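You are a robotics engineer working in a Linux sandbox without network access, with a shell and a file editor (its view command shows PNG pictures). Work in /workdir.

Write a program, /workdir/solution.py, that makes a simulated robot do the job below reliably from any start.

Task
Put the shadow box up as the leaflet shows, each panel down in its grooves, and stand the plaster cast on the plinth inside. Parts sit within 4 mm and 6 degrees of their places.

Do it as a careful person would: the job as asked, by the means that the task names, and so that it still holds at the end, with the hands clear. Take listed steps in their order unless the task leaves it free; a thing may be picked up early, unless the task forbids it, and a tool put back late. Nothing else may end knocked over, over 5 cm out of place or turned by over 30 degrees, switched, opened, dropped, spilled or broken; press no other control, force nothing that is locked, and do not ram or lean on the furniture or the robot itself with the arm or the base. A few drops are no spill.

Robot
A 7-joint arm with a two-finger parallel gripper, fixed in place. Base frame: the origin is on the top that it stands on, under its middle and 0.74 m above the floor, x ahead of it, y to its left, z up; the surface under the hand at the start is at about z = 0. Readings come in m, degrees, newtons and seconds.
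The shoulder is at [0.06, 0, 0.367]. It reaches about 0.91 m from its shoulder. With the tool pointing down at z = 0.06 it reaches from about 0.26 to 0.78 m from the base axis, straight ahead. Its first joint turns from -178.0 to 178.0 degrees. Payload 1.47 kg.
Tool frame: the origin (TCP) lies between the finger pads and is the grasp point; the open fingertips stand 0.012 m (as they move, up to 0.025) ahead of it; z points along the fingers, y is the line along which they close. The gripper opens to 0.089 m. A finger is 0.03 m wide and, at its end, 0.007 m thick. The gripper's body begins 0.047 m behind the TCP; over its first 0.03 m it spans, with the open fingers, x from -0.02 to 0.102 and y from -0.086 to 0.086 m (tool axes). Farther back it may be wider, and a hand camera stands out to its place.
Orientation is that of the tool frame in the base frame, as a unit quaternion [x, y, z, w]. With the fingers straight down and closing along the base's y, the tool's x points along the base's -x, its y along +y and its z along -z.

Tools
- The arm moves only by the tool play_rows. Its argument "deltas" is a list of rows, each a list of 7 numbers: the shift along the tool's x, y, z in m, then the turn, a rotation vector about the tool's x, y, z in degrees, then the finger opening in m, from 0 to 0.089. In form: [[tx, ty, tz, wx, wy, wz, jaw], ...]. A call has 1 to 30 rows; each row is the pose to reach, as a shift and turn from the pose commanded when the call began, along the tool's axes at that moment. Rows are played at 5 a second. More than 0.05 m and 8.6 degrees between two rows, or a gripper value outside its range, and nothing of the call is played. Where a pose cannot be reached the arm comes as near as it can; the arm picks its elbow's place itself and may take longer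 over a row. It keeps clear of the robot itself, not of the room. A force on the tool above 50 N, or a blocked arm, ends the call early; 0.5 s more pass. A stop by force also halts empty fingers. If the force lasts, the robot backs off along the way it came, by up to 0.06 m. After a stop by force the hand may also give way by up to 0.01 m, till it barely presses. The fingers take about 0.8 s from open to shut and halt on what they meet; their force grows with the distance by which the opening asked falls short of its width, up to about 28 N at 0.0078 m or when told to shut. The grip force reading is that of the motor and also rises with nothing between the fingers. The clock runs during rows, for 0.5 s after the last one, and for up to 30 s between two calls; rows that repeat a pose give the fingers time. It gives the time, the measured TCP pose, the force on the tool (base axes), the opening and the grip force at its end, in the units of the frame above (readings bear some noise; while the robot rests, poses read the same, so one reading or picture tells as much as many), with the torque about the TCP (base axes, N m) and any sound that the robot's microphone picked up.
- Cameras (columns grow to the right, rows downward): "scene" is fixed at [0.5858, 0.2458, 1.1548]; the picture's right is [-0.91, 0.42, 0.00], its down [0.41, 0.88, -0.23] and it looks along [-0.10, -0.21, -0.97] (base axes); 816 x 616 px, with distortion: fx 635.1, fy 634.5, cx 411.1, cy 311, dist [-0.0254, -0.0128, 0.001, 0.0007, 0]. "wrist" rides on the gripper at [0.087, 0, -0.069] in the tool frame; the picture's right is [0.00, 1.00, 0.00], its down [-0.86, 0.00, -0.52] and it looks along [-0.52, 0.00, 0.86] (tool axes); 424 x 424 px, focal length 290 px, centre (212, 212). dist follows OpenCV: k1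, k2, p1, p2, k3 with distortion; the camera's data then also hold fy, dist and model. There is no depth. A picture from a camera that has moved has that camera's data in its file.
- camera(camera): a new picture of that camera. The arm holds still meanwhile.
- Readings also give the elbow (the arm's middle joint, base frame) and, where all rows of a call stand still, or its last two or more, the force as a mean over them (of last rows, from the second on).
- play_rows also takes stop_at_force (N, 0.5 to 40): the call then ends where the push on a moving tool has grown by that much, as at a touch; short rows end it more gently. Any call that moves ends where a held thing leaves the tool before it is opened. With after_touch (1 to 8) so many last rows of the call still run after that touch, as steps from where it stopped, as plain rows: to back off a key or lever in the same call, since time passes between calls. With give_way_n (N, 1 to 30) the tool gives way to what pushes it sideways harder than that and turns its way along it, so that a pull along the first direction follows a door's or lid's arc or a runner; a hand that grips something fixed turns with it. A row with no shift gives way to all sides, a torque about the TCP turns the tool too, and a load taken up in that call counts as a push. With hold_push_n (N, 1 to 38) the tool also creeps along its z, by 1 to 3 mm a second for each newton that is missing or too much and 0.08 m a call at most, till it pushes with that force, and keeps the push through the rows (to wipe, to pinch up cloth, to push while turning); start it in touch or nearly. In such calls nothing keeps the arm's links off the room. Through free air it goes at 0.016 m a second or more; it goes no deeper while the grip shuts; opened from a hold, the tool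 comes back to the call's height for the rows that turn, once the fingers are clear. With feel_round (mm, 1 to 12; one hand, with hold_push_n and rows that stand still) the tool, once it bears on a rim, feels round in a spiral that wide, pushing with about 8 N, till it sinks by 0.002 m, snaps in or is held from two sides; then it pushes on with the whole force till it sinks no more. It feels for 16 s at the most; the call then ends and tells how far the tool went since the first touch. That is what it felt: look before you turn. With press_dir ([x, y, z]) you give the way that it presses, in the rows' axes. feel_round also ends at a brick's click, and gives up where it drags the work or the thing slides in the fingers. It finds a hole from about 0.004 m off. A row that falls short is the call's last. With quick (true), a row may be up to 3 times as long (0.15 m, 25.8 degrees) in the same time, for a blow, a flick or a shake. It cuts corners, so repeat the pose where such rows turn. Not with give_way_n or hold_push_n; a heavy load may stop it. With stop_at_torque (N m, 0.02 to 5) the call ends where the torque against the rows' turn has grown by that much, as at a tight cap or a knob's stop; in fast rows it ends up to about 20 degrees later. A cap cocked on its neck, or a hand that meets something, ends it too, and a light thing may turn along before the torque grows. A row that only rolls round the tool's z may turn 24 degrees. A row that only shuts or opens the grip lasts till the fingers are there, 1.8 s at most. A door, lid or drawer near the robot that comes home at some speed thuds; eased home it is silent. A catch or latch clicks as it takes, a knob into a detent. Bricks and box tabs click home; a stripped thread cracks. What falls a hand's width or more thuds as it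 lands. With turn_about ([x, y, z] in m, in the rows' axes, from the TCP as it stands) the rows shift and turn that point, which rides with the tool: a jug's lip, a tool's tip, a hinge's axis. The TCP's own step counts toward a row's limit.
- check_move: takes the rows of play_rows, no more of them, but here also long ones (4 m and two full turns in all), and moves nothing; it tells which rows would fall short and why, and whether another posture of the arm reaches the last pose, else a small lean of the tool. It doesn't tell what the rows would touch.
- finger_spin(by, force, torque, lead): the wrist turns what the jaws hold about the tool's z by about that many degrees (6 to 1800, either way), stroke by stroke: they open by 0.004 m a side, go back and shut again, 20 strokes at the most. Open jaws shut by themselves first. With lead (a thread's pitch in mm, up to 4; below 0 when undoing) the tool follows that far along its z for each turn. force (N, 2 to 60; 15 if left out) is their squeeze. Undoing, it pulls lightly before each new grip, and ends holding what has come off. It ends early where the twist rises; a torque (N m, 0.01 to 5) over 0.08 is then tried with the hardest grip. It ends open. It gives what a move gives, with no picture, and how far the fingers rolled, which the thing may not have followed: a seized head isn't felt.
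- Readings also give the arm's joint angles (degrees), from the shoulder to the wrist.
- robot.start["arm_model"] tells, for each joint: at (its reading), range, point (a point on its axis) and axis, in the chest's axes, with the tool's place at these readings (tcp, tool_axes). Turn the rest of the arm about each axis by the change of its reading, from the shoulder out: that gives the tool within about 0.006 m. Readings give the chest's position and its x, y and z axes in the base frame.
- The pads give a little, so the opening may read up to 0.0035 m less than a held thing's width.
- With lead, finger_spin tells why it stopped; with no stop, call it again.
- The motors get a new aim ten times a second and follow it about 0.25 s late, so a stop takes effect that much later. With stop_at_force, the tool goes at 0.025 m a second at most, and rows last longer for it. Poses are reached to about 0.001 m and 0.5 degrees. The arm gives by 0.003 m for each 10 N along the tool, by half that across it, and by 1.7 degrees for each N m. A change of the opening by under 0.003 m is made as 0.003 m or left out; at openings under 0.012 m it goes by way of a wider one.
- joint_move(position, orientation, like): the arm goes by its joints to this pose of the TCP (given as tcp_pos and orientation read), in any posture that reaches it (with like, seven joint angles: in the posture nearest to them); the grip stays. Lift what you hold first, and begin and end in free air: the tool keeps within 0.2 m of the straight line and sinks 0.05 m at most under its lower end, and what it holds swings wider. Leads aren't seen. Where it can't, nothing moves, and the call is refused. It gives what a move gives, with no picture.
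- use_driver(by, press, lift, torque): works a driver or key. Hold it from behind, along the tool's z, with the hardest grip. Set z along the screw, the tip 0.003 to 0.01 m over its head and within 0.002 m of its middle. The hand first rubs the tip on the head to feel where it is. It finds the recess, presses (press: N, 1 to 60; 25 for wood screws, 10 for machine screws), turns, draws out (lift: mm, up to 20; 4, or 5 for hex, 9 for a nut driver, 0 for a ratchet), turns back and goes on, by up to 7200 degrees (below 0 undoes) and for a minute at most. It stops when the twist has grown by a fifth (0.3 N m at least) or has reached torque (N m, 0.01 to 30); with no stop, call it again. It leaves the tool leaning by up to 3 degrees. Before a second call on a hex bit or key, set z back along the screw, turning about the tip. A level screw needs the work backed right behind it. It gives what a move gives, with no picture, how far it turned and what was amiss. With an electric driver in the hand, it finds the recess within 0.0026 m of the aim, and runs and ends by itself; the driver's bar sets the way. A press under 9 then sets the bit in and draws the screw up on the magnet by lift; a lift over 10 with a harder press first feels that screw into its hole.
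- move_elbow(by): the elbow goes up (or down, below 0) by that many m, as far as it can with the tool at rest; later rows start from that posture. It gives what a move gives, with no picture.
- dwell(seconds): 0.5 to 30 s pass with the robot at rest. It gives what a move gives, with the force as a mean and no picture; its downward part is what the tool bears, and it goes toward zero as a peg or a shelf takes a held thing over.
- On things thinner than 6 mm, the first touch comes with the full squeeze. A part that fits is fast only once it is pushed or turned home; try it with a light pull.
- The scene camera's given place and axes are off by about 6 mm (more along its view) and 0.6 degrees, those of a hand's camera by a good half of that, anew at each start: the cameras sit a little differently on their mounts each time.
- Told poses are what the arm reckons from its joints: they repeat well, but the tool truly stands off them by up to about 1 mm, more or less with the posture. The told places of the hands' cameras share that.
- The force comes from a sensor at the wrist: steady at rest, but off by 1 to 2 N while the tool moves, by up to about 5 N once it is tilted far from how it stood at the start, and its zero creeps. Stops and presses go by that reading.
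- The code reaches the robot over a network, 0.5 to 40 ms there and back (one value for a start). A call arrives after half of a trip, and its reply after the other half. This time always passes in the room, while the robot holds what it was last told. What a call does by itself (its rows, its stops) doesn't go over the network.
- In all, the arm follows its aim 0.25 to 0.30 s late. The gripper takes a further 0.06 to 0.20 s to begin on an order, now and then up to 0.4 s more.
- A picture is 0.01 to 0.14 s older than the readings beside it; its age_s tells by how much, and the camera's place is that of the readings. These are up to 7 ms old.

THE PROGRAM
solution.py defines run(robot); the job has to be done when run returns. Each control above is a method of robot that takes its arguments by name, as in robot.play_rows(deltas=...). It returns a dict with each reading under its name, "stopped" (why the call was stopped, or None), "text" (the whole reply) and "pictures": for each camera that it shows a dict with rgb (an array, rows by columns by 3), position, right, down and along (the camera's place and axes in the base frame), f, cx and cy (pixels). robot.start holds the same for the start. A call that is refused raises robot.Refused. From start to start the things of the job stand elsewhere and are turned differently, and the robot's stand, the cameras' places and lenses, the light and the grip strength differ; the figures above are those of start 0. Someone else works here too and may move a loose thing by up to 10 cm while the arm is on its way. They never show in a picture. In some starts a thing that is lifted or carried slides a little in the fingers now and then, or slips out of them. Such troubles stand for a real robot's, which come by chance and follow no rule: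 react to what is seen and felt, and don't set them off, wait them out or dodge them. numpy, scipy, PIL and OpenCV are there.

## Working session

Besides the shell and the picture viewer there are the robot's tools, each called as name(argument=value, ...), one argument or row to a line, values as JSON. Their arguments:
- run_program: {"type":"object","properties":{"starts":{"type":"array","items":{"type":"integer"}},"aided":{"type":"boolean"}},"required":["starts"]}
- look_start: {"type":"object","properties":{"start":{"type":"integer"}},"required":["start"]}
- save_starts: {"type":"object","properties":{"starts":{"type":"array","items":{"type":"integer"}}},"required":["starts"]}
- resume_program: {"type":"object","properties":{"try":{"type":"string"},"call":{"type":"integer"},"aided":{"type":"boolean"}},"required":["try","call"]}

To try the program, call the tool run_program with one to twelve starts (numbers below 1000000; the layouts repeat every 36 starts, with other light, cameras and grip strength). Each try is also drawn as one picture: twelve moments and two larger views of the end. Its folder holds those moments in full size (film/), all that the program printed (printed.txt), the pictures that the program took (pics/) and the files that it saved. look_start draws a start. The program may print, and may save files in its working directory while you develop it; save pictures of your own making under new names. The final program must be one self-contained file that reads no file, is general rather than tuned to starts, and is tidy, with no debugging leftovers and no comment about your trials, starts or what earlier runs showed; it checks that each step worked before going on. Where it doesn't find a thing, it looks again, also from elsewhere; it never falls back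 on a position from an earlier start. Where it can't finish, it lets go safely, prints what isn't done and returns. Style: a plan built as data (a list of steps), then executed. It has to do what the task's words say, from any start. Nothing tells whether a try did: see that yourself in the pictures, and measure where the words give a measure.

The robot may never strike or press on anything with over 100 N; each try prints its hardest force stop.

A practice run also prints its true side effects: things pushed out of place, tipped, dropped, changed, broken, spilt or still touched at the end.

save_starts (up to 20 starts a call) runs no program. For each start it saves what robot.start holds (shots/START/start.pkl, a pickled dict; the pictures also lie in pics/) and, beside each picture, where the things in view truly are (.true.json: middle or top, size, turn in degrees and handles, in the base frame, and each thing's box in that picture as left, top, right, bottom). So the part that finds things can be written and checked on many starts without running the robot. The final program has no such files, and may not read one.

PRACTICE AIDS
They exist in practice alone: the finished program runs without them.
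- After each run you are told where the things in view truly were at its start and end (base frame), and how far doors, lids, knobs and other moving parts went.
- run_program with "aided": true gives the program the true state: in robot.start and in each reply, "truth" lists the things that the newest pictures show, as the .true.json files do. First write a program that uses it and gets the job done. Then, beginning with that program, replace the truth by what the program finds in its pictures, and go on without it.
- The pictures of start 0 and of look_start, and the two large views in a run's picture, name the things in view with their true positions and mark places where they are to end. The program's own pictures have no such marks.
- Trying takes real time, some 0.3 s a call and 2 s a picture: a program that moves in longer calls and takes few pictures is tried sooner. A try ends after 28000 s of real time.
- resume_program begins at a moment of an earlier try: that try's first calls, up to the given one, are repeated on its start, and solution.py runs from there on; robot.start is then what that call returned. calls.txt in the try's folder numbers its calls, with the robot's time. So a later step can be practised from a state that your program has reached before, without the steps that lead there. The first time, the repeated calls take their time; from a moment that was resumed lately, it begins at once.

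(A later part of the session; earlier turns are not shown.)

View /workdir/tmp/m.png

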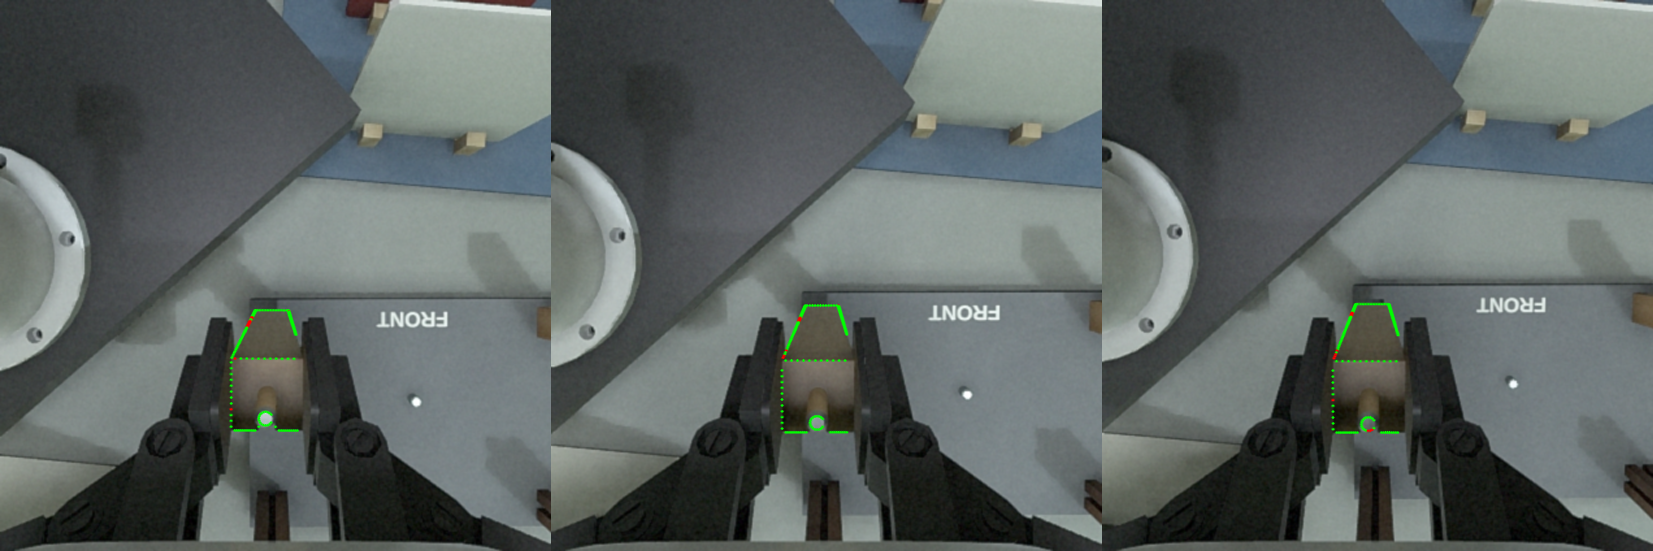

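```bash
cd /workdir; wc -l src/*.py; cat mk.sh ed.py devhead.py; cat src/10_geometry.py src/20_shapes.py src/25_kit.py
```

```text
    85 src/10_geometry.py
   192 src/20_shapes.py
   197 src/25_kit.py
   258 src/30_views.py
   161 src/35_finder.py
   230 src/40_arm.py
   179 src/50_bench.py
   204 src/60_planner.py
   502 src/70_job.py
  2008 total
#!/bin/sh
cd /workdir; cat src/*.py devhead.py "$@" > solution.py; python -m py_compile solution.py
def sub(f,a,b,cnt=1):
    s=open(f).read(); assert a in s,(f,a); open(f,'w').write(s.replace(a,b,cnt))
def between(f,a,b,new):
    s=open(f).read(); i=s.index(a); j=s.index(b,i) if b else len(s); open(f,'w').write(s[:i]+new+s[j:])
G,S,K,W,F,A,B,J=['src/'+n+'.py' for n in ('10_geometry','20_shapes','25_kit','30_views','35_finder','40_arm','50_bench','70_job')]; P='src/60_planner.py'


import pickle
np.set_printoptions(precision=2,suppress=True,linewidth=200)
_U=spread((1,1,1),(1,1,1))
_N=[0]; _ARM=[None]
def trace(tag,*a):
    out=[]
    for x in a:
        if isinstance(x,Fit): out.append('share %.2f sup %d'%(x.share,x.sought))
        elif isinstance(x,np.ndarray) and x.shape==(4,4): out.append(str(untwist(x)/_U).replace('  ',' ').replace('  ',' ').replace('  ',' '))
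        elif isinstance(x,float): out.append('%.4f'%x)
        else: out.append(str(x).replace('\n','; ')[:330])
    with open('trace.txt','a') as f: _print('  t%.0f v%d %s:'%(_ARM[0].state['time_s'] if _ARM[0] else 0,_N[0]-1,tag),*out,file=f)
import builtins; _print=builtins.print
def print(*a):
    with open('trace.txt','a') as f: _print(*a,file=f)
    if str(a[0])!='==': _print(*a)
_init=Arm.__init__
def _i(self,robot): _init(self,_Rob(robot)); _ARM[0]=self
Arm.__init__=_i
def _look(self):
    r=self.robot.camera(camera="wrist"); p=r["pictures"]["wrist"]
    v=View(p,self.opening,self.mount_error); ch=v.tool[:3,3]-self.tool[:3,3]; self.bias,self.aim=self.bias+ch,pose(ch)@self.aim
    q={k:w for k,w in p.items() if k!='rgb'}; q['png']=cv2.imencode('.png',np.asarray(p['rgb']))[1]
    J=_JOB[0]
    pickle.dump(dict(pic=q,opening=self.opening,me=self.mount_error.copy(),truth=r.get('truth'),t=self.state['time_s'],
        parts=[(a.kind.name,a.pose,a.step is not None,a is J.held) for a in J.bench.others()],grey=J.bench.grey,boards=J.bench.boards,in_hand=J.in_hand),open('v%03d.pkl'%_N[0],'wb')); _N[0]+=1
    T=r.get('truth')
    if T and J.held:
        k=J.held.kind; P=v.tool@J.in_hand; c=apply(P,(k.skin.max(0)+k.skin.min(0))/2)
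        t=min(T,key=lambda t:np.linalg.norm(c-t['centre'])); trace('TRUTH',t['name'],(apply(inv(v.tool),t['centre'])-apply(inv(v.tool),c))/MM,t['tilt'])
    return v
Arm.look=_look
_LOG=[]
class _Rob:
    def __init__(s,r): s.r=r; s.start=r.start; s.Refused=r.Refused
    def __getattr__(s,n):
        def f(**k):
            x=getattr(s.r,n)(**k)
            if n!='camera':
                _LOG.append((n,k,{a:b for a,b in x.items() if a not in('pictures','truth')})); pickle.dump(_LOG[-1],open('log.pkl','ab'))
            return x
        return f

_JOB=[None]; _ji=Job.__init__
def _j(self,robot): _ji(self,robot); _JOB[0]=self
Job.__init__=_j
import contextlib
import functools
import itertools

import cv2
import numpy as np
from scipy.ndimage import gaussian_filter1d, maximum_filter1d
from scipy.spatial import ConvexHull, cKDTree
from scipy.spatial.distance import cdist
from scipy.spatial.transform import Rotation

MM = 0.001
DEG = np.pi / 180
UP = np.array([0.0, 0.0, 1.0])


# ---------------------------------------------------------------- poses (4 x 4 matrices)

def pose(place=(0, 0, 0), axes=np.eye(3)):
    result = np.eye(4)
    result[:3, :3] = axes
    result[:3, 3] = place
    return result


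def shift(x=0.0, y=0.0, z=0.0):
    return pose((x, y, z))


def turn(axis, degrees):
    return pose(axes=Rotation.from_euler(axis, degrees, degrees=True).as_matrix())


def twist(step):
    """The pose for a shift and a rotation vector."""
    return pose(step[:3], cv2.Rodrigues(np.array(step[3:6], float))[0])


def untwist(frame):
    return np.r_[frame[:3, 3], Rotation.from_matrix(frame[:3, :3]).as_rotvec()]


def inv(frame):
    return pose(-frame[:3, :3].T @ frame[:3, 3], frame[:3, :3].T)


def apply(frame, points):
    return np.asarray(points) @ frame[:3, :3].T + frame[:3, 3]


def unit(vectors):
    return vectors / (np.linalg.norm(vectors, axis=-1, keepdims=True) + 1e-12)


def heading(vector):
    return np.degrees(np.arctan2(vector[1], vector[0]))


def wrap(degrees):
    return (degrees + 180) % 360 - 180


def tilt(frame):
    return np.degrees(np.arccos(np.clip(frame[2, 2], -1, 1)))


def upright(place, yaw=0.0):
    return pose(place) @ turn("z", yaw)


def hand_pose(place, yaw, lean=0.0):
    """Fingers down, the camera's side towards yaw; a lean raises that side."""
    return upright(place, yaw) @ turn("x", 180) @ turn("y", lean)


def spread(shifts, turns):
    """How far a pose may be off: three shifts in mm and three turns in degrees."""
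    return np.r_[np.multiply(shifts, MM), np.multiply(turns, DEG)]


def apart(first, second, millimetres, degrees):
    """How far two poses differ, in units of this shift and this turn."""
    return np.linalg.norm(untwist(inv(first) @ second) / spread((millimetres,) * 3, (degrees,) * 3))


# ---------------------------------------------------------------- shapes (given in mm, kept in m)

class Shape:
    """A solid of boxes and at most one turned body, with the edges that a camera can see on it."""

    def __init__(self):
        self.boxes = []
        self.profile = self.contour = self.sheet = None
        self.points = np.zeros((0, 3))
        self.tangents = np.zeros((0, 3))
        self.edge_ids = np.zeros(0, int)

    def _add_edge(self, points, tangents):
        self.edge_ids = np.r_[self.edge_ids, np.full(len(points), len(self.points))]
        self.points = np.r_[self.points, points * MM]
        self.tangents = np.r_[self.tangents, np.broadcast_to(unit(tangents), points.shape)]

    def line(self, a, b):
        a, b = np.array(a, float), np.array(b, float)
        length = np.linalg.norm(b - a)
        count = max(2, int(length / np.clip(length / 12, 0.8, 2.5)))
        margin = min(1.2 / length, 0.35)
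        self._add_edge(a + np.linspace(margin, 1 - margin, count)[:, None] * (b - a), b - a)
        return self

    def loop(self, corners, z):
        for a, b in zip(corners, corners[1:] + corners[:1]):
            self.line((*a, z), (*b, z))
        return self

    def ring(self, x, y, z, radius):
        angle = np.linspace(0, 2 * np.pi, max(20, int(radius * 3)), endpoint=False)
        cos, sin = np.cos(angle), np.sin(angle)
        self._add_edge(np.c_[x + radius * cos, y + radius * sin, z + 0 * cos], np.c_[-sin, cos, 0 * cos])
        return self

    def box(self, xs, ys, zs):
        self.boxes.append(np.sort([xs, ys, zs]).T * MM)
        return self

    def prism(self, corners, low, high):
        xs, ys = np.array(corners).T
        for corner in corners:
            self.line((*corner, low), (*corner, high))
        return self.loop(corners, low).loop(corners, high).box((min(xs), max(xs)), (min(ys), max(ys)), (low, high))

    def taper(self, wide, base, narrow, end):
        """A tapered end on a thin sheet, from the wide outline at one height to the narrow one at another."""
        self.sheet = True
        for a, b in zip(wide, narrow):
            self.line((*a, base), (*b, end))
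        xs, ys = np.array(narrow).T
        return self.loop(narrow, end).box((min(xs), max(xs)), (min(ys), max(ys)), (base, end))

    def turned(self, profile):
        """A body of revolution from (height, radius) pairs, bottom first."""
        self.profile = np.array(profile, float) * MM
        slopes = np.diff(self.profile[:, 1]) / np.diff(self.profile[:, 0])
        heights = np.arange(self.profile[0, 0] + MM, self.profile[-1, 0] - MM / 2, MM)
        self.contour = [(z, slopes[np.searchsorted(self.profile[:, 0], z) - 1]) for z in heights]
        for z, below, above in zip(self.profile[1:, 0], slopes, slopes[1:]):
            self.contour += [(z, slope) for slope in np.arange(above, below, 0.03)]
        return self

    def radius(self, z):
        return np.interp(z, *self.profile.T, left=-1, right=-1)

    def edges(self, eye):
        """Points, directions and numbers of all edges, with the outline that is seen from eye."""
        if self.profile is None:
            return self.points, self.tangents, self.edge_ids
        z, slope = np.transpose(self.contour)
        radius = self.radius(z)
        cos = (radius + slope * (eye[2] - z)) / (np.hypot(eye[0], eye[1]) + 1e-9)
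        z, radius, slope, cos = (np.tile(v[abs(cos) < 0.98], 2) for v in (z, radius, slope, cos))
        side = np.repeat([1, -1], len(z) // 2)
        angle = np.arctan2(eye[1], eye[0]) + side * np.arccos(cos)
        points = np.c_[radius * np.cos(angle), radius * np.sin(angle), z]
        tangents = unit(np.cross(np.c_[np.cos(angle), np.sin(angle), -slope], eye - points))
        return np.r_[self.points, points], np.r_[self.tangents, tangents], np.r_[self.edge_ids, side - 2]

    def entry(self, eye, rays, grow=0.0):
        """After how many of their lengths the rays from eye meet one of the boxes."""
        steps = 1 / np.where(abs(rays) < 1e-9, 1e-9, rays).T
        nearest = np.full(len(rays), np.inf)
        for low, high in self.boxes:
            a, b = (low - grow - eye)[:, None] * steps, (high + grow - eye)[:, None] * steps
            enter, leave = np.minimum(a, b).max(0), np.maximum(a, b).min(0)
            nearest = np.where((enter < leave) & (leave > 0), np.minimum(nearest, enter), nearest)
        return nearest

    def hides(self, eye, points, grow=-0.1 * MM):
        """Which of the points lie behind this solid, seen from eye."""
        rays = points - eye
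        hidden = self.entry(eye, rays, grow) < 1
        if self.profile is not None:
            way = unit(-rays)
            nearest = ((self.profile[:, 0].mean() * UP - points) * way).sum(1)
            reach = np.maximum(nearest[:, None] + np.arange(-50, 50, 1.5) * MM, 0)
            path = points[:, None] + reach[..., None] * way[:, None]
            inside = np.hypot(path[..., 0], path[..., 1]) < self.radius(path[..., 2]) + 3 * min(grow, 0) + max(grow, 0)
            inside &= (path[..., 2] > self.profile[0, 0] - grow) & (path[..., 2] < self.profile[-1, 0] + grow)
            hidden |= inside.any(1)
        return hidden

    def distance(self, points):
        """How far each point lies outside this solid (below 0: inside)."""
        gaps = [np.maximum(low - points, points - high) for low, high in self.boxes]
        if self.profile is not None:
            (low, _), (high, _), z = self.profile[0], self.profile[-1], points[:, 2]
            gaps.append(np.c_[np.hypot(*points[:, :2].T) - np.interp(z, *self.profile.T), np.maximum(low - z, z - high)])
        return np.min([np.linalg.norm(np.maximum(gap, 0), axis=1) + np.minimum(gap.max(1), 0) for gap in gaps], 0)

    def bounds(self):
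        corners = [corner for box in self.boxes for corner in box]
        if self.profile is not None:
            corners += [(side * radius, side * radius, z) for z, radius in self.profile for side in (1, -1)]
        return np.min(corners, 0), np.max(corners, 0)

    def corners(self):
        return np.array([corner for box in self.boxes for corner in itertools.product(*box.T)])

    def creases(self):
        """Pieces of the main body's convex edges: their middles, their runs and the normals on either side."""
        if self.profile is None:
            low, high = self.bounds() if self.sheet else self.boxes[0]
            corners = ((high[0], high[1]), (low[0], high[1]), (low[0], low[1]), (high[0], low[1]))
            levels = np.array([[(*corner, z) for corner in corners] for z in (low[2], high[2])])
        else:
            angles = np.arange(0, 360, 24) * DEG
            levels = np.array([np.c_[r * np.cos(angles), r * np.sin(angles), z + 0 * angles] for z, r in self.profile])
        around, upward = np.roll(levels, -1, 1) - levels, np.diff(levels, axis=0)
        faces = unit(np.cross(around[:-1], upward))
        cap = np.broadcast_to(UP, faces[:1].shape)
        capped = np.r_[-cap, faces, cap]
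        edges = np.r_[np.stack([levels, around, capped[1:], capped[:-1]], 2),
                      np.stack([levels[:-1], upward, np.roll(faces, 1, 1), faces], 2)].reshape(-1, 4, 3)
        piece = max(0.016, np.linalg.norm(edges[:, 1], axis=1).max() / 7)
        pieces = []
        for start, run, first, second in edges:
            count = int(np.ceil(np.linalg.norm(run) / piece))
            if np.cross(first, second) @ run > 0:
                pieces += [(start + (i + 0.5) / count * run, run / count, first, second) for i in range(count)]
        return np.array(pieces, np.float32).transpose(1, 0, 2)

    def skin(self):
        """Points all over the surface."""
        parts = []
        for low, high in self.boxes:
            step = max(5 * MM, (high - low).max() / 35)
            ticks = [np.linspace(a, b, int((b - a) / step) + 2) for a, b in zip(low, high)]
            grid = np.stack(np.meshgrid(*ticks), -1).reshape(-1, 3)
            parts.append(grid[((grid == low) | (grid == high)).any(1)])
        if self.profile is not None:
            z, angle = np.meshgrid(np.linspace(*self.profile[[0, -1], 0], 16), np.arange(0, 360, 15) * DEG)
            parts.append(np.stack([self.radius(z) * np.cos(angle), self.radius(z) * np.sin(angle), z], -1).reshape(-1, 3))
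        return np.concatenate(parts)


def rectangle(length, width, x=0.0, y=0.0):
    return [(x + i * length / 2, y + j * width / 2) for i, j in ((1, 1), (-1, 1), (-1, -1), (1, -1))]


def fingertip(opening):
    """How far the fingertips stand ahead of the TCP."""
    return np.interp(opening, [0.0, 0.025, 0.05, 0.07, 0.089], [0.025, 0.0248, 0.0228, 0.019, 0.012])


def bite_shape(opening, width):
    """The space through which the fingers close on a thing of this width."""
    half, tip = opening / MM / 2, fingertip(width) / MM
    return Shape().box((-16, 16), (-half, half), (tip - 45, tip))


@functools.lru_cache(200)
def hand_shape(opening):
    """Fingers, linkage, body, camera and wrist, in the tool's frame."""
    half, tip = opening / MM / 2, fingertip(opening) / MM
    link = np.interp(half, [2, 12.5, 25, 44.5], [56, 65, 75, 87])
    hand = Shape()
    for side in (1, -1):
        hand.box((-16, 16), (side * half, side * (half + 7)), (tip - 42, tip))
        hand.box((-10, 10), (side * half, side * (half + 13)), (tip - 44, tip - 9))
        hand.box((-16, 16), (side * (half + 3), side * (half + 20)), (tip - 75, tip - 42))
        hand.box((-16, 16), (side * (half + 3), side * (half + link + 20) / 2), (tip - 75, tip - 51))
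        hand.box((-16, 16), (side * 20, side * link), (-100, tip - 59))
    hand.box((-26, 26), (-55, 55), (-85, -47)).box((-33, 33), (-55, 55), (-125, -85))
    hand.box((-45, 45), (-58, 58), (-260, -125)).box((-59, -30), (-22, 22), (-128, -82))
    return hand.box((76, 115), (-18, 18), (-108, -64)).box((30, 80), (-8, 8), (-132, -92))


# ---------------------------------------------------------------- the kit

SOCKET_X, SOCKET_Y = 110, 72
FLOOR_TOP, BOARD_TOP = 18 * MM, 6 * MM
POST_LENGTH, TENON, PIN = 150, 14, 20
PANEL_HEIGHT = 149
PIVOT_Y = -12


def floor_shape():
    """Origin in the middle of the top face; the front is towards -y."""
    shape = Shape().prism(rectangle(256, 180), -18, 0).ring(0, PIVOT_Y, 9, 2.9)
    for x, y in rectangle(2 * SOCKET_X, 2 * SOCKET_Y):
        shape.loop(rectangle(15, 15, x, y), 0)
    return shape


def post_shape(corner):
    """Origin at the foot of the pin; one groove faces -y and a corner post's second one +x."""
    w, g, d = 11.9, 2.75, 6
    outline = [(w, w), (-w, w), (-w, -w), (-g, -w), (-g, -d), (g, -d), (g, -w), (w, -w)]
    if corner:
        outline += [(w, -g), (d, -g), (d, g), (w, g)]
    shape = Shape().prism(outline, -POST_LENGTH, 0).ring(0, 0, PIN, 1.9)
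    return shape.box((-2.5, 2.5), (-2.5, 2.5), (0, PIN - 0.5)).prism(rectangle(14, 14), -POST_LENGTH - TENON, -POST_LENGTH)


def panel_shape(length):
    """Origin in the middle of the top edge."""
    wide, narrow = rectangle(length, 4), rectangle(length - 6, 2.6)
    shape = Shape().prism(wide, 4 - PANEL_HEIGHT, -4)
    return shape.taper(wide, -4, narrow, 0).taper(wide, 4 - PANEL_HEIGHT, narrow, -PANEL_HEIGHT)


def plate_shape(length, width, thickness, hole_x, hole_y):
    """Origin in the middle of the top face."""
    shape = Shape().prism(rectangle(length, width), -thickness, 0)
    return shape.ring(hole_x, hole_y, 0, 3.6).ring(-hole_x, hole_y, 0, 3.6)


def plinth_shape():
    """Origin in the middle of the top."""
    return Shape().turned([(-21.4, 29), (-1, 29)]).ring(0, 0, -1, 29).ring(0, 0, -21.2, 29).ring(0, 0, 0, 16.6)


def cast_shape():
    """Origin in the middle of the mouth."""
    profile = [(0, 16), (7.3, 16), (14.5, 6.6), (19.4, 14), (23.6, 17.5), (25.6, 19), (41.2, 22.9), (53, 22.15), (59, 19.1),
               (68.2, 10.9), (75.8, 10), (88, 15), (91, 15)]
    shape = Shape().turned([(z - 91, radius) for z, radius in profile])
    return shape.ring(0, 0, 0, 15).ring(0, 0, 0, 10.9).ring(0, 0, -83.7, 16).ring(0, 0, -91, 16)


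class Kind:
    """A sort of thing: how it looks, how it may stand or lie, how it is held and how it goes into its place.

    colour gives the ranges of redness, blueness and lightness against the room's grey.
    rests are the ways in which it is laid out and falls those in which it may land, each as
    (height of its lowest point in mm, range of yaws, turn about its x, turn about its y).
    twins are the turns about its z that leave its outline the same, and turns those that leave it wholly the same.
    entry is how far it travels from first meeting its seat till it is home; gap is the fingers' room beside it."""

    def __init__(self, name, shape, colour=(), rests=(), falls=(), twins=(0,), turns=(0,), holds=(), entry=0, gap=8):
        self.name, self.shape, self.colour = name, shape, np.array(colour)
        self.holds, self.entry, self.gap = sorted(holds, key=lambda hold: hold.cost), entry * MM, gap * MM
        self.twins, self.turns = ([turn("z", degrees) for degrees in spins] for spins in (twins, turns))
        self.skin, self.creases = shape.skin(), shape.creases()
        outline = self.creases[0].astype(float)
        self.middle = (outline.min(0) + outline.max(0)) / 2
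        self.core = self.middle + 0.6 * (outline[np.linspace(0, len(outline) - 1, 12).astype(int)] - self.middle)
        self.rests, self.falls = ([self._lying(*way) for way in ways] for ways in (rests, falls))

    def _lying(self, base, yaws, about_x=0, about_y=0):
        frame = turn("x", about_x) @ turn("y", about_y) @ pose(-self.middle)
        return shift(z=base * MM - apply(frame, self.skin)[:, 2].min()) @ frame, yaws


class Hold:
    """A way to hold a part: the tool's pose on it, the width between the pads and how little it is liked.

    clear is how far the hand draws back till the fingers are clear of the part. With a hold that isn't direct,
    the part has to be put down and taken anew before it can go into its place."""

    def __init__(self, on_part, width, cost, clear=40, direct=True):
        self.on_part = self.way_in = self.raised = on_part
        self.width = self.span = width * MM
        self.cost, self.clear, self.direct = cost, max(clear, 40) * MM, direct


def holds(width, depth, yaws, leans=(0,), asides=(0,), backs=(0,), cost=0.0, direct=True):
    """Holds with the TCP depth mm under the part's origin, aside mm towards the camera and back mm less deep."""
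    return [Hold(turn("z", yaw) @ hand_pose((aside * MM, 0, -depth * MM), 0, lean) @ shift(z=-back * MM), width,
                 cost + abs(lean) / 30 + (lean < 0) * 0.5 + abs(back - backs[0]) / 4 + abs(aside - asides[0]) / 25,
                 min(depth - back + 32, 65), direct)
            for yaw in yaws for lean in leans for aside in asides for back in backs]


def edge_holds(edge, length, height, cost):
    """Holds on one edge of a fallen panel. Where the hand can't lie in the panel's plane, it comes in tipped
    about the edge, with one finger under it, and then raises the panel about its far edge."""
    found = []
    for yaw, aside, lean, depth, tipped in itertools.product(ENDS, np.linspace(-1, 1, 7) * (length / 2 - 18), (0, 30, -30, 55, -55),
                                                             (20, 5, -5, -13), (0, 20, -20, 33, -33, 45, -45)):
        on_edge = turn("z", yaw) @ hand_pose((aside * MM, 0, -depth * MM), 0, lean)
        covered = depth + 25 * np.cos(lean * DEG) + 16 * abs(np.sin(lean * DEG))
        hold = Hold(edge @ on_edge, 4, cost + abs(aside) / 80 + abs(lean) / 30 + (20 - depth) ** 2 / 300 + abs(tipped) / 20, 65, False)
        across = covered * np.tan(tipped * DEG) * MM
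        hold.span += abs(across)
        hold.way_in = edge @ turn("x", tipped) @ shift(y=-across / 2) @ on_edge
        hold.raised = edge @ shift(z=-height * MM) @ turn("x", tipped) @ shift(z=height * MM) @ on_edge
        found.append(hold)
    return found


ROUND, SQUARE, ENDS = range(0, 360, 15), range(0, 360, 90), (0, 180)
LEANS = range(12, 90, 10)
LIGHT_WOOD = (0.12, 0.4), (-0.45, -0.15), (-0.8, 0.5)
DARK_WOOD = (0.1, 0.5), (-0.35, -0.03), (-1.9, -0.5)
WHITE = (-0.06, 0.2), (-0.08, 0.06), (-1.1, 1.0)


def post_kind(name, corner, colour):
    ways = holds(24, 20, SQUARE, (0, 12, 22, 30)) + holds(24, 30, SQUARE, (45, -45, 60, -60), backs=(16, 20, 24, 28), cost=3)
    ways += [hold for depth in (80, 50, 110) for hold in holds(24, depth, SQUARE, (90, -90), backs=(15, 19), cost=9, direct=False)]
    return Kind(name, post_shape(corner), colour, [(7, 90)], [(0, 180, 90), (6, 180, 90), (18, 180, 90)] + [(4, 360, lean) for lean in LEANS],
                twins=SQUARE, entry=TENON, holds=ways)


def side_edge(length, side):
    """The frame of a panel's upright edge, set like the panel's own frame on its top edge."""
    return shift(side * length / 2 * MM, 0, -PANEL_HEIGHT / 2 * MM) @ turn("y", side * 90)


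def panel_kind(name, length, colour):
    falls = [(2, 180, 90), (18, 180, 90), (24, 180)] + [(4, 360, lean, side) for lean in LEANS for side in (0, 90)]
    ways = holds(4, 30, ENDS, asides=length / 2 - np.array([55, 40, 25])) + edge_holds(np.eye(4), length, PANEL_HEIGHT, 9)
    ways += [hold for side in (1, -1) for hold in edge_holds(side_edge(length, side), PANEL_HEIGHT, length, 10)]
    return Kind(name, panel_shape(length), colour, [(8, 180)], falls, turns=ENDS, entry=POST_LENGTH, gap=12, holds=ways)


def plate_falls():
    return [(2, 180), (18, 180), (176, 180), (4, 180, 90)] + [(6, 360, 0, lean) for lean in LEANS]


STAND = Kind("robot's stand", Shape().box((-145, 142), (-125, 215), (0, 75)).box((-60, 110), (-55, 55), (0, 400)))
RACK = Kind("rack", Shape().box((-118, 118), (-16, 16), (6, 21)))
HOLDER = Kind("holder", Shape().box((-8, 8), (-13, 13), (6, 28)))
BLOCK = Kind("block", Shape().box((-4, 4), (-18, 18), (6, 13)))
BOARD = Kind("parts board", Shape().box((-130, 130), (-155, 155), (0, 6)), ((-0.6, -0.12), (0.1, 0.5), (-2.0, 0.5)))
LEAFLET = Kind("leaflet", Shape().prism(rectangle(420, 2), -297, 0), ((-0.08, 0.05), (-0.08, 0.06), (0.05, 1.0)),
               [(5, 360, 30)])
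FLOOR = Kind("stage floor", floor_shape(), ((-0.05, 0.03), (0.035, 0.14), (-0.7, 0.05)), [(0, 180)], twins=ENDS)
CORNER_POST = post_kind("corner post", True, DARK_WOOD)
END_POST = post_kind("end post", False, LIGHT_WOOD)
PLINTH = Kind("plinth", plinth_shape(), ((0.08, 0.45), (-0.3, 0.0), (-1.5, -0.15)), [(4, 1)], [(22, 1), (4, 180, 90)],
              turns=ROUND, entry=8, holds=holds(58, -2, ROUND, backs=(0, 3)) + holds(58, 11, ROUND, (15, 30, 45), backs=(15, 19), cost=1))
CAST = Kind("cast", cast_shape(), WHITE, [(5, 1), (2, 360, 90)], [(18, 1), (36, 1), (18, 360, 90)], turns=ROUND, entry=6,
            holds=holds(45.5, 38, ROUND) + holds(30, 3, ROUND, cost=2)
            + holds(45, 45, ENDS, (40, 50, 60, -30, -40, -50), backs=(0, 5, 10, 14))
            + holds(45, 45, ENDS, (90, -90), backs=(5, 10), cost=9, direct=False))
BACK_PANEL = panel_kind("back panel", 206, ((-0.14, 0.06), (-0.14, 0.1), (-3.0, -0.95)))
RED_PANEL = panel_kind("red panel", 130, ((0.4, 1.5), (-0.25, 0.25), (-3.0, 0.0)))
WHITE_PANEL = panel_kind("white panel", 130, WHITE)
RAIL = Kind("tie rail", plate_shape(168, 24, 10, SOCKET_Y, 0), ((0.12, 0.35), (-0.4, -0.15), (-0.4, 0.6)),
            [(4, 180)], plate_falls(), turns=ENDS, entry=PIN, gap=6,
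            holds=holds(24, -17, ENDS, asides=(0, 15, -15, 30, -30, 45, -45, 60, -60), backs=(0, 2, 4)))
ROOF = Kind("roof shade", plate_shape(244, 56, 6, SOCKET_X, 16), ((-0.05, 0.03), (0.02, 0.1), (-1.2, -0.35)),
            [(14, 180)], plate_falls(), twins=ENDS, entry=PIN - 10,
            holds=holds(56, -11, ENDS, asides=(25, 0), backs=(0, 3, 6, 8)))
PANELS = RED_PANEL, BACK_PANEL, WHITE_PANEL
POSTS = END_POST, CORNER_POST
KIT = [*PANELS, END_POST, END_POST, CORNER_POST, CORNER_POST, ROOF, RAIL, RAIL, PLINTH, CAST]


class Step:
    """One part to be fitted; its place is given in the floor's frame, in mm and degrees."""

    def __init__(self, name, kind, x, y, z, yaw):
        self.name, self.kind, self.place = name, kind, upright(np.array([x, y, z]) * MM, yaw)


PLAN = [
    Step("back left post", CORNER_POST, -SOCKET_X, SOCKET_Y, POST_LENGTH, 0),
    Step("back right post", CORNER_POST, SOCKET_X, SOCKET_Y, POST_LENGTH, -90),
    Step("front left post", END_POST, -SOCKET_X, -SOCKET_Y, POST_LENGTH, 180),
    Step("front right post", END_POST, SOCKET_X, -SOCKET_Y, POST_LENGTH, 180),
    Step("plinth", PLINTH, 0, PIVOT_Y, 22, 0),
    Step("plaster cast", CAST, 0, PIVOT_Y, 22 - 6 + 91, 0),
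    Step("back panel", BACK_PANEL, 0, SOCKET_Y, PANEL_HEIGHT, 0),
    Step("red panel", RED_PANEL, -SOCKET_X, 0, PANEL_HEIGHT, 90),
    Step("white panel", WHITE_PANEL, SOCKET_X, 0, PANEL_HEIGHT, 90),
    Step("left tie rail", RAIL, -SOCKET_X, 0, POST_LENGTH + 10, 90),
    Step("right tie rail", RAIL, SOCKET_X, 0, POST_LENGTH + 10, 90),
    Step("roof shade", ROOF, 0, SOCKET_Y - 16, POST_LENGTH + 16, 0),
]
```

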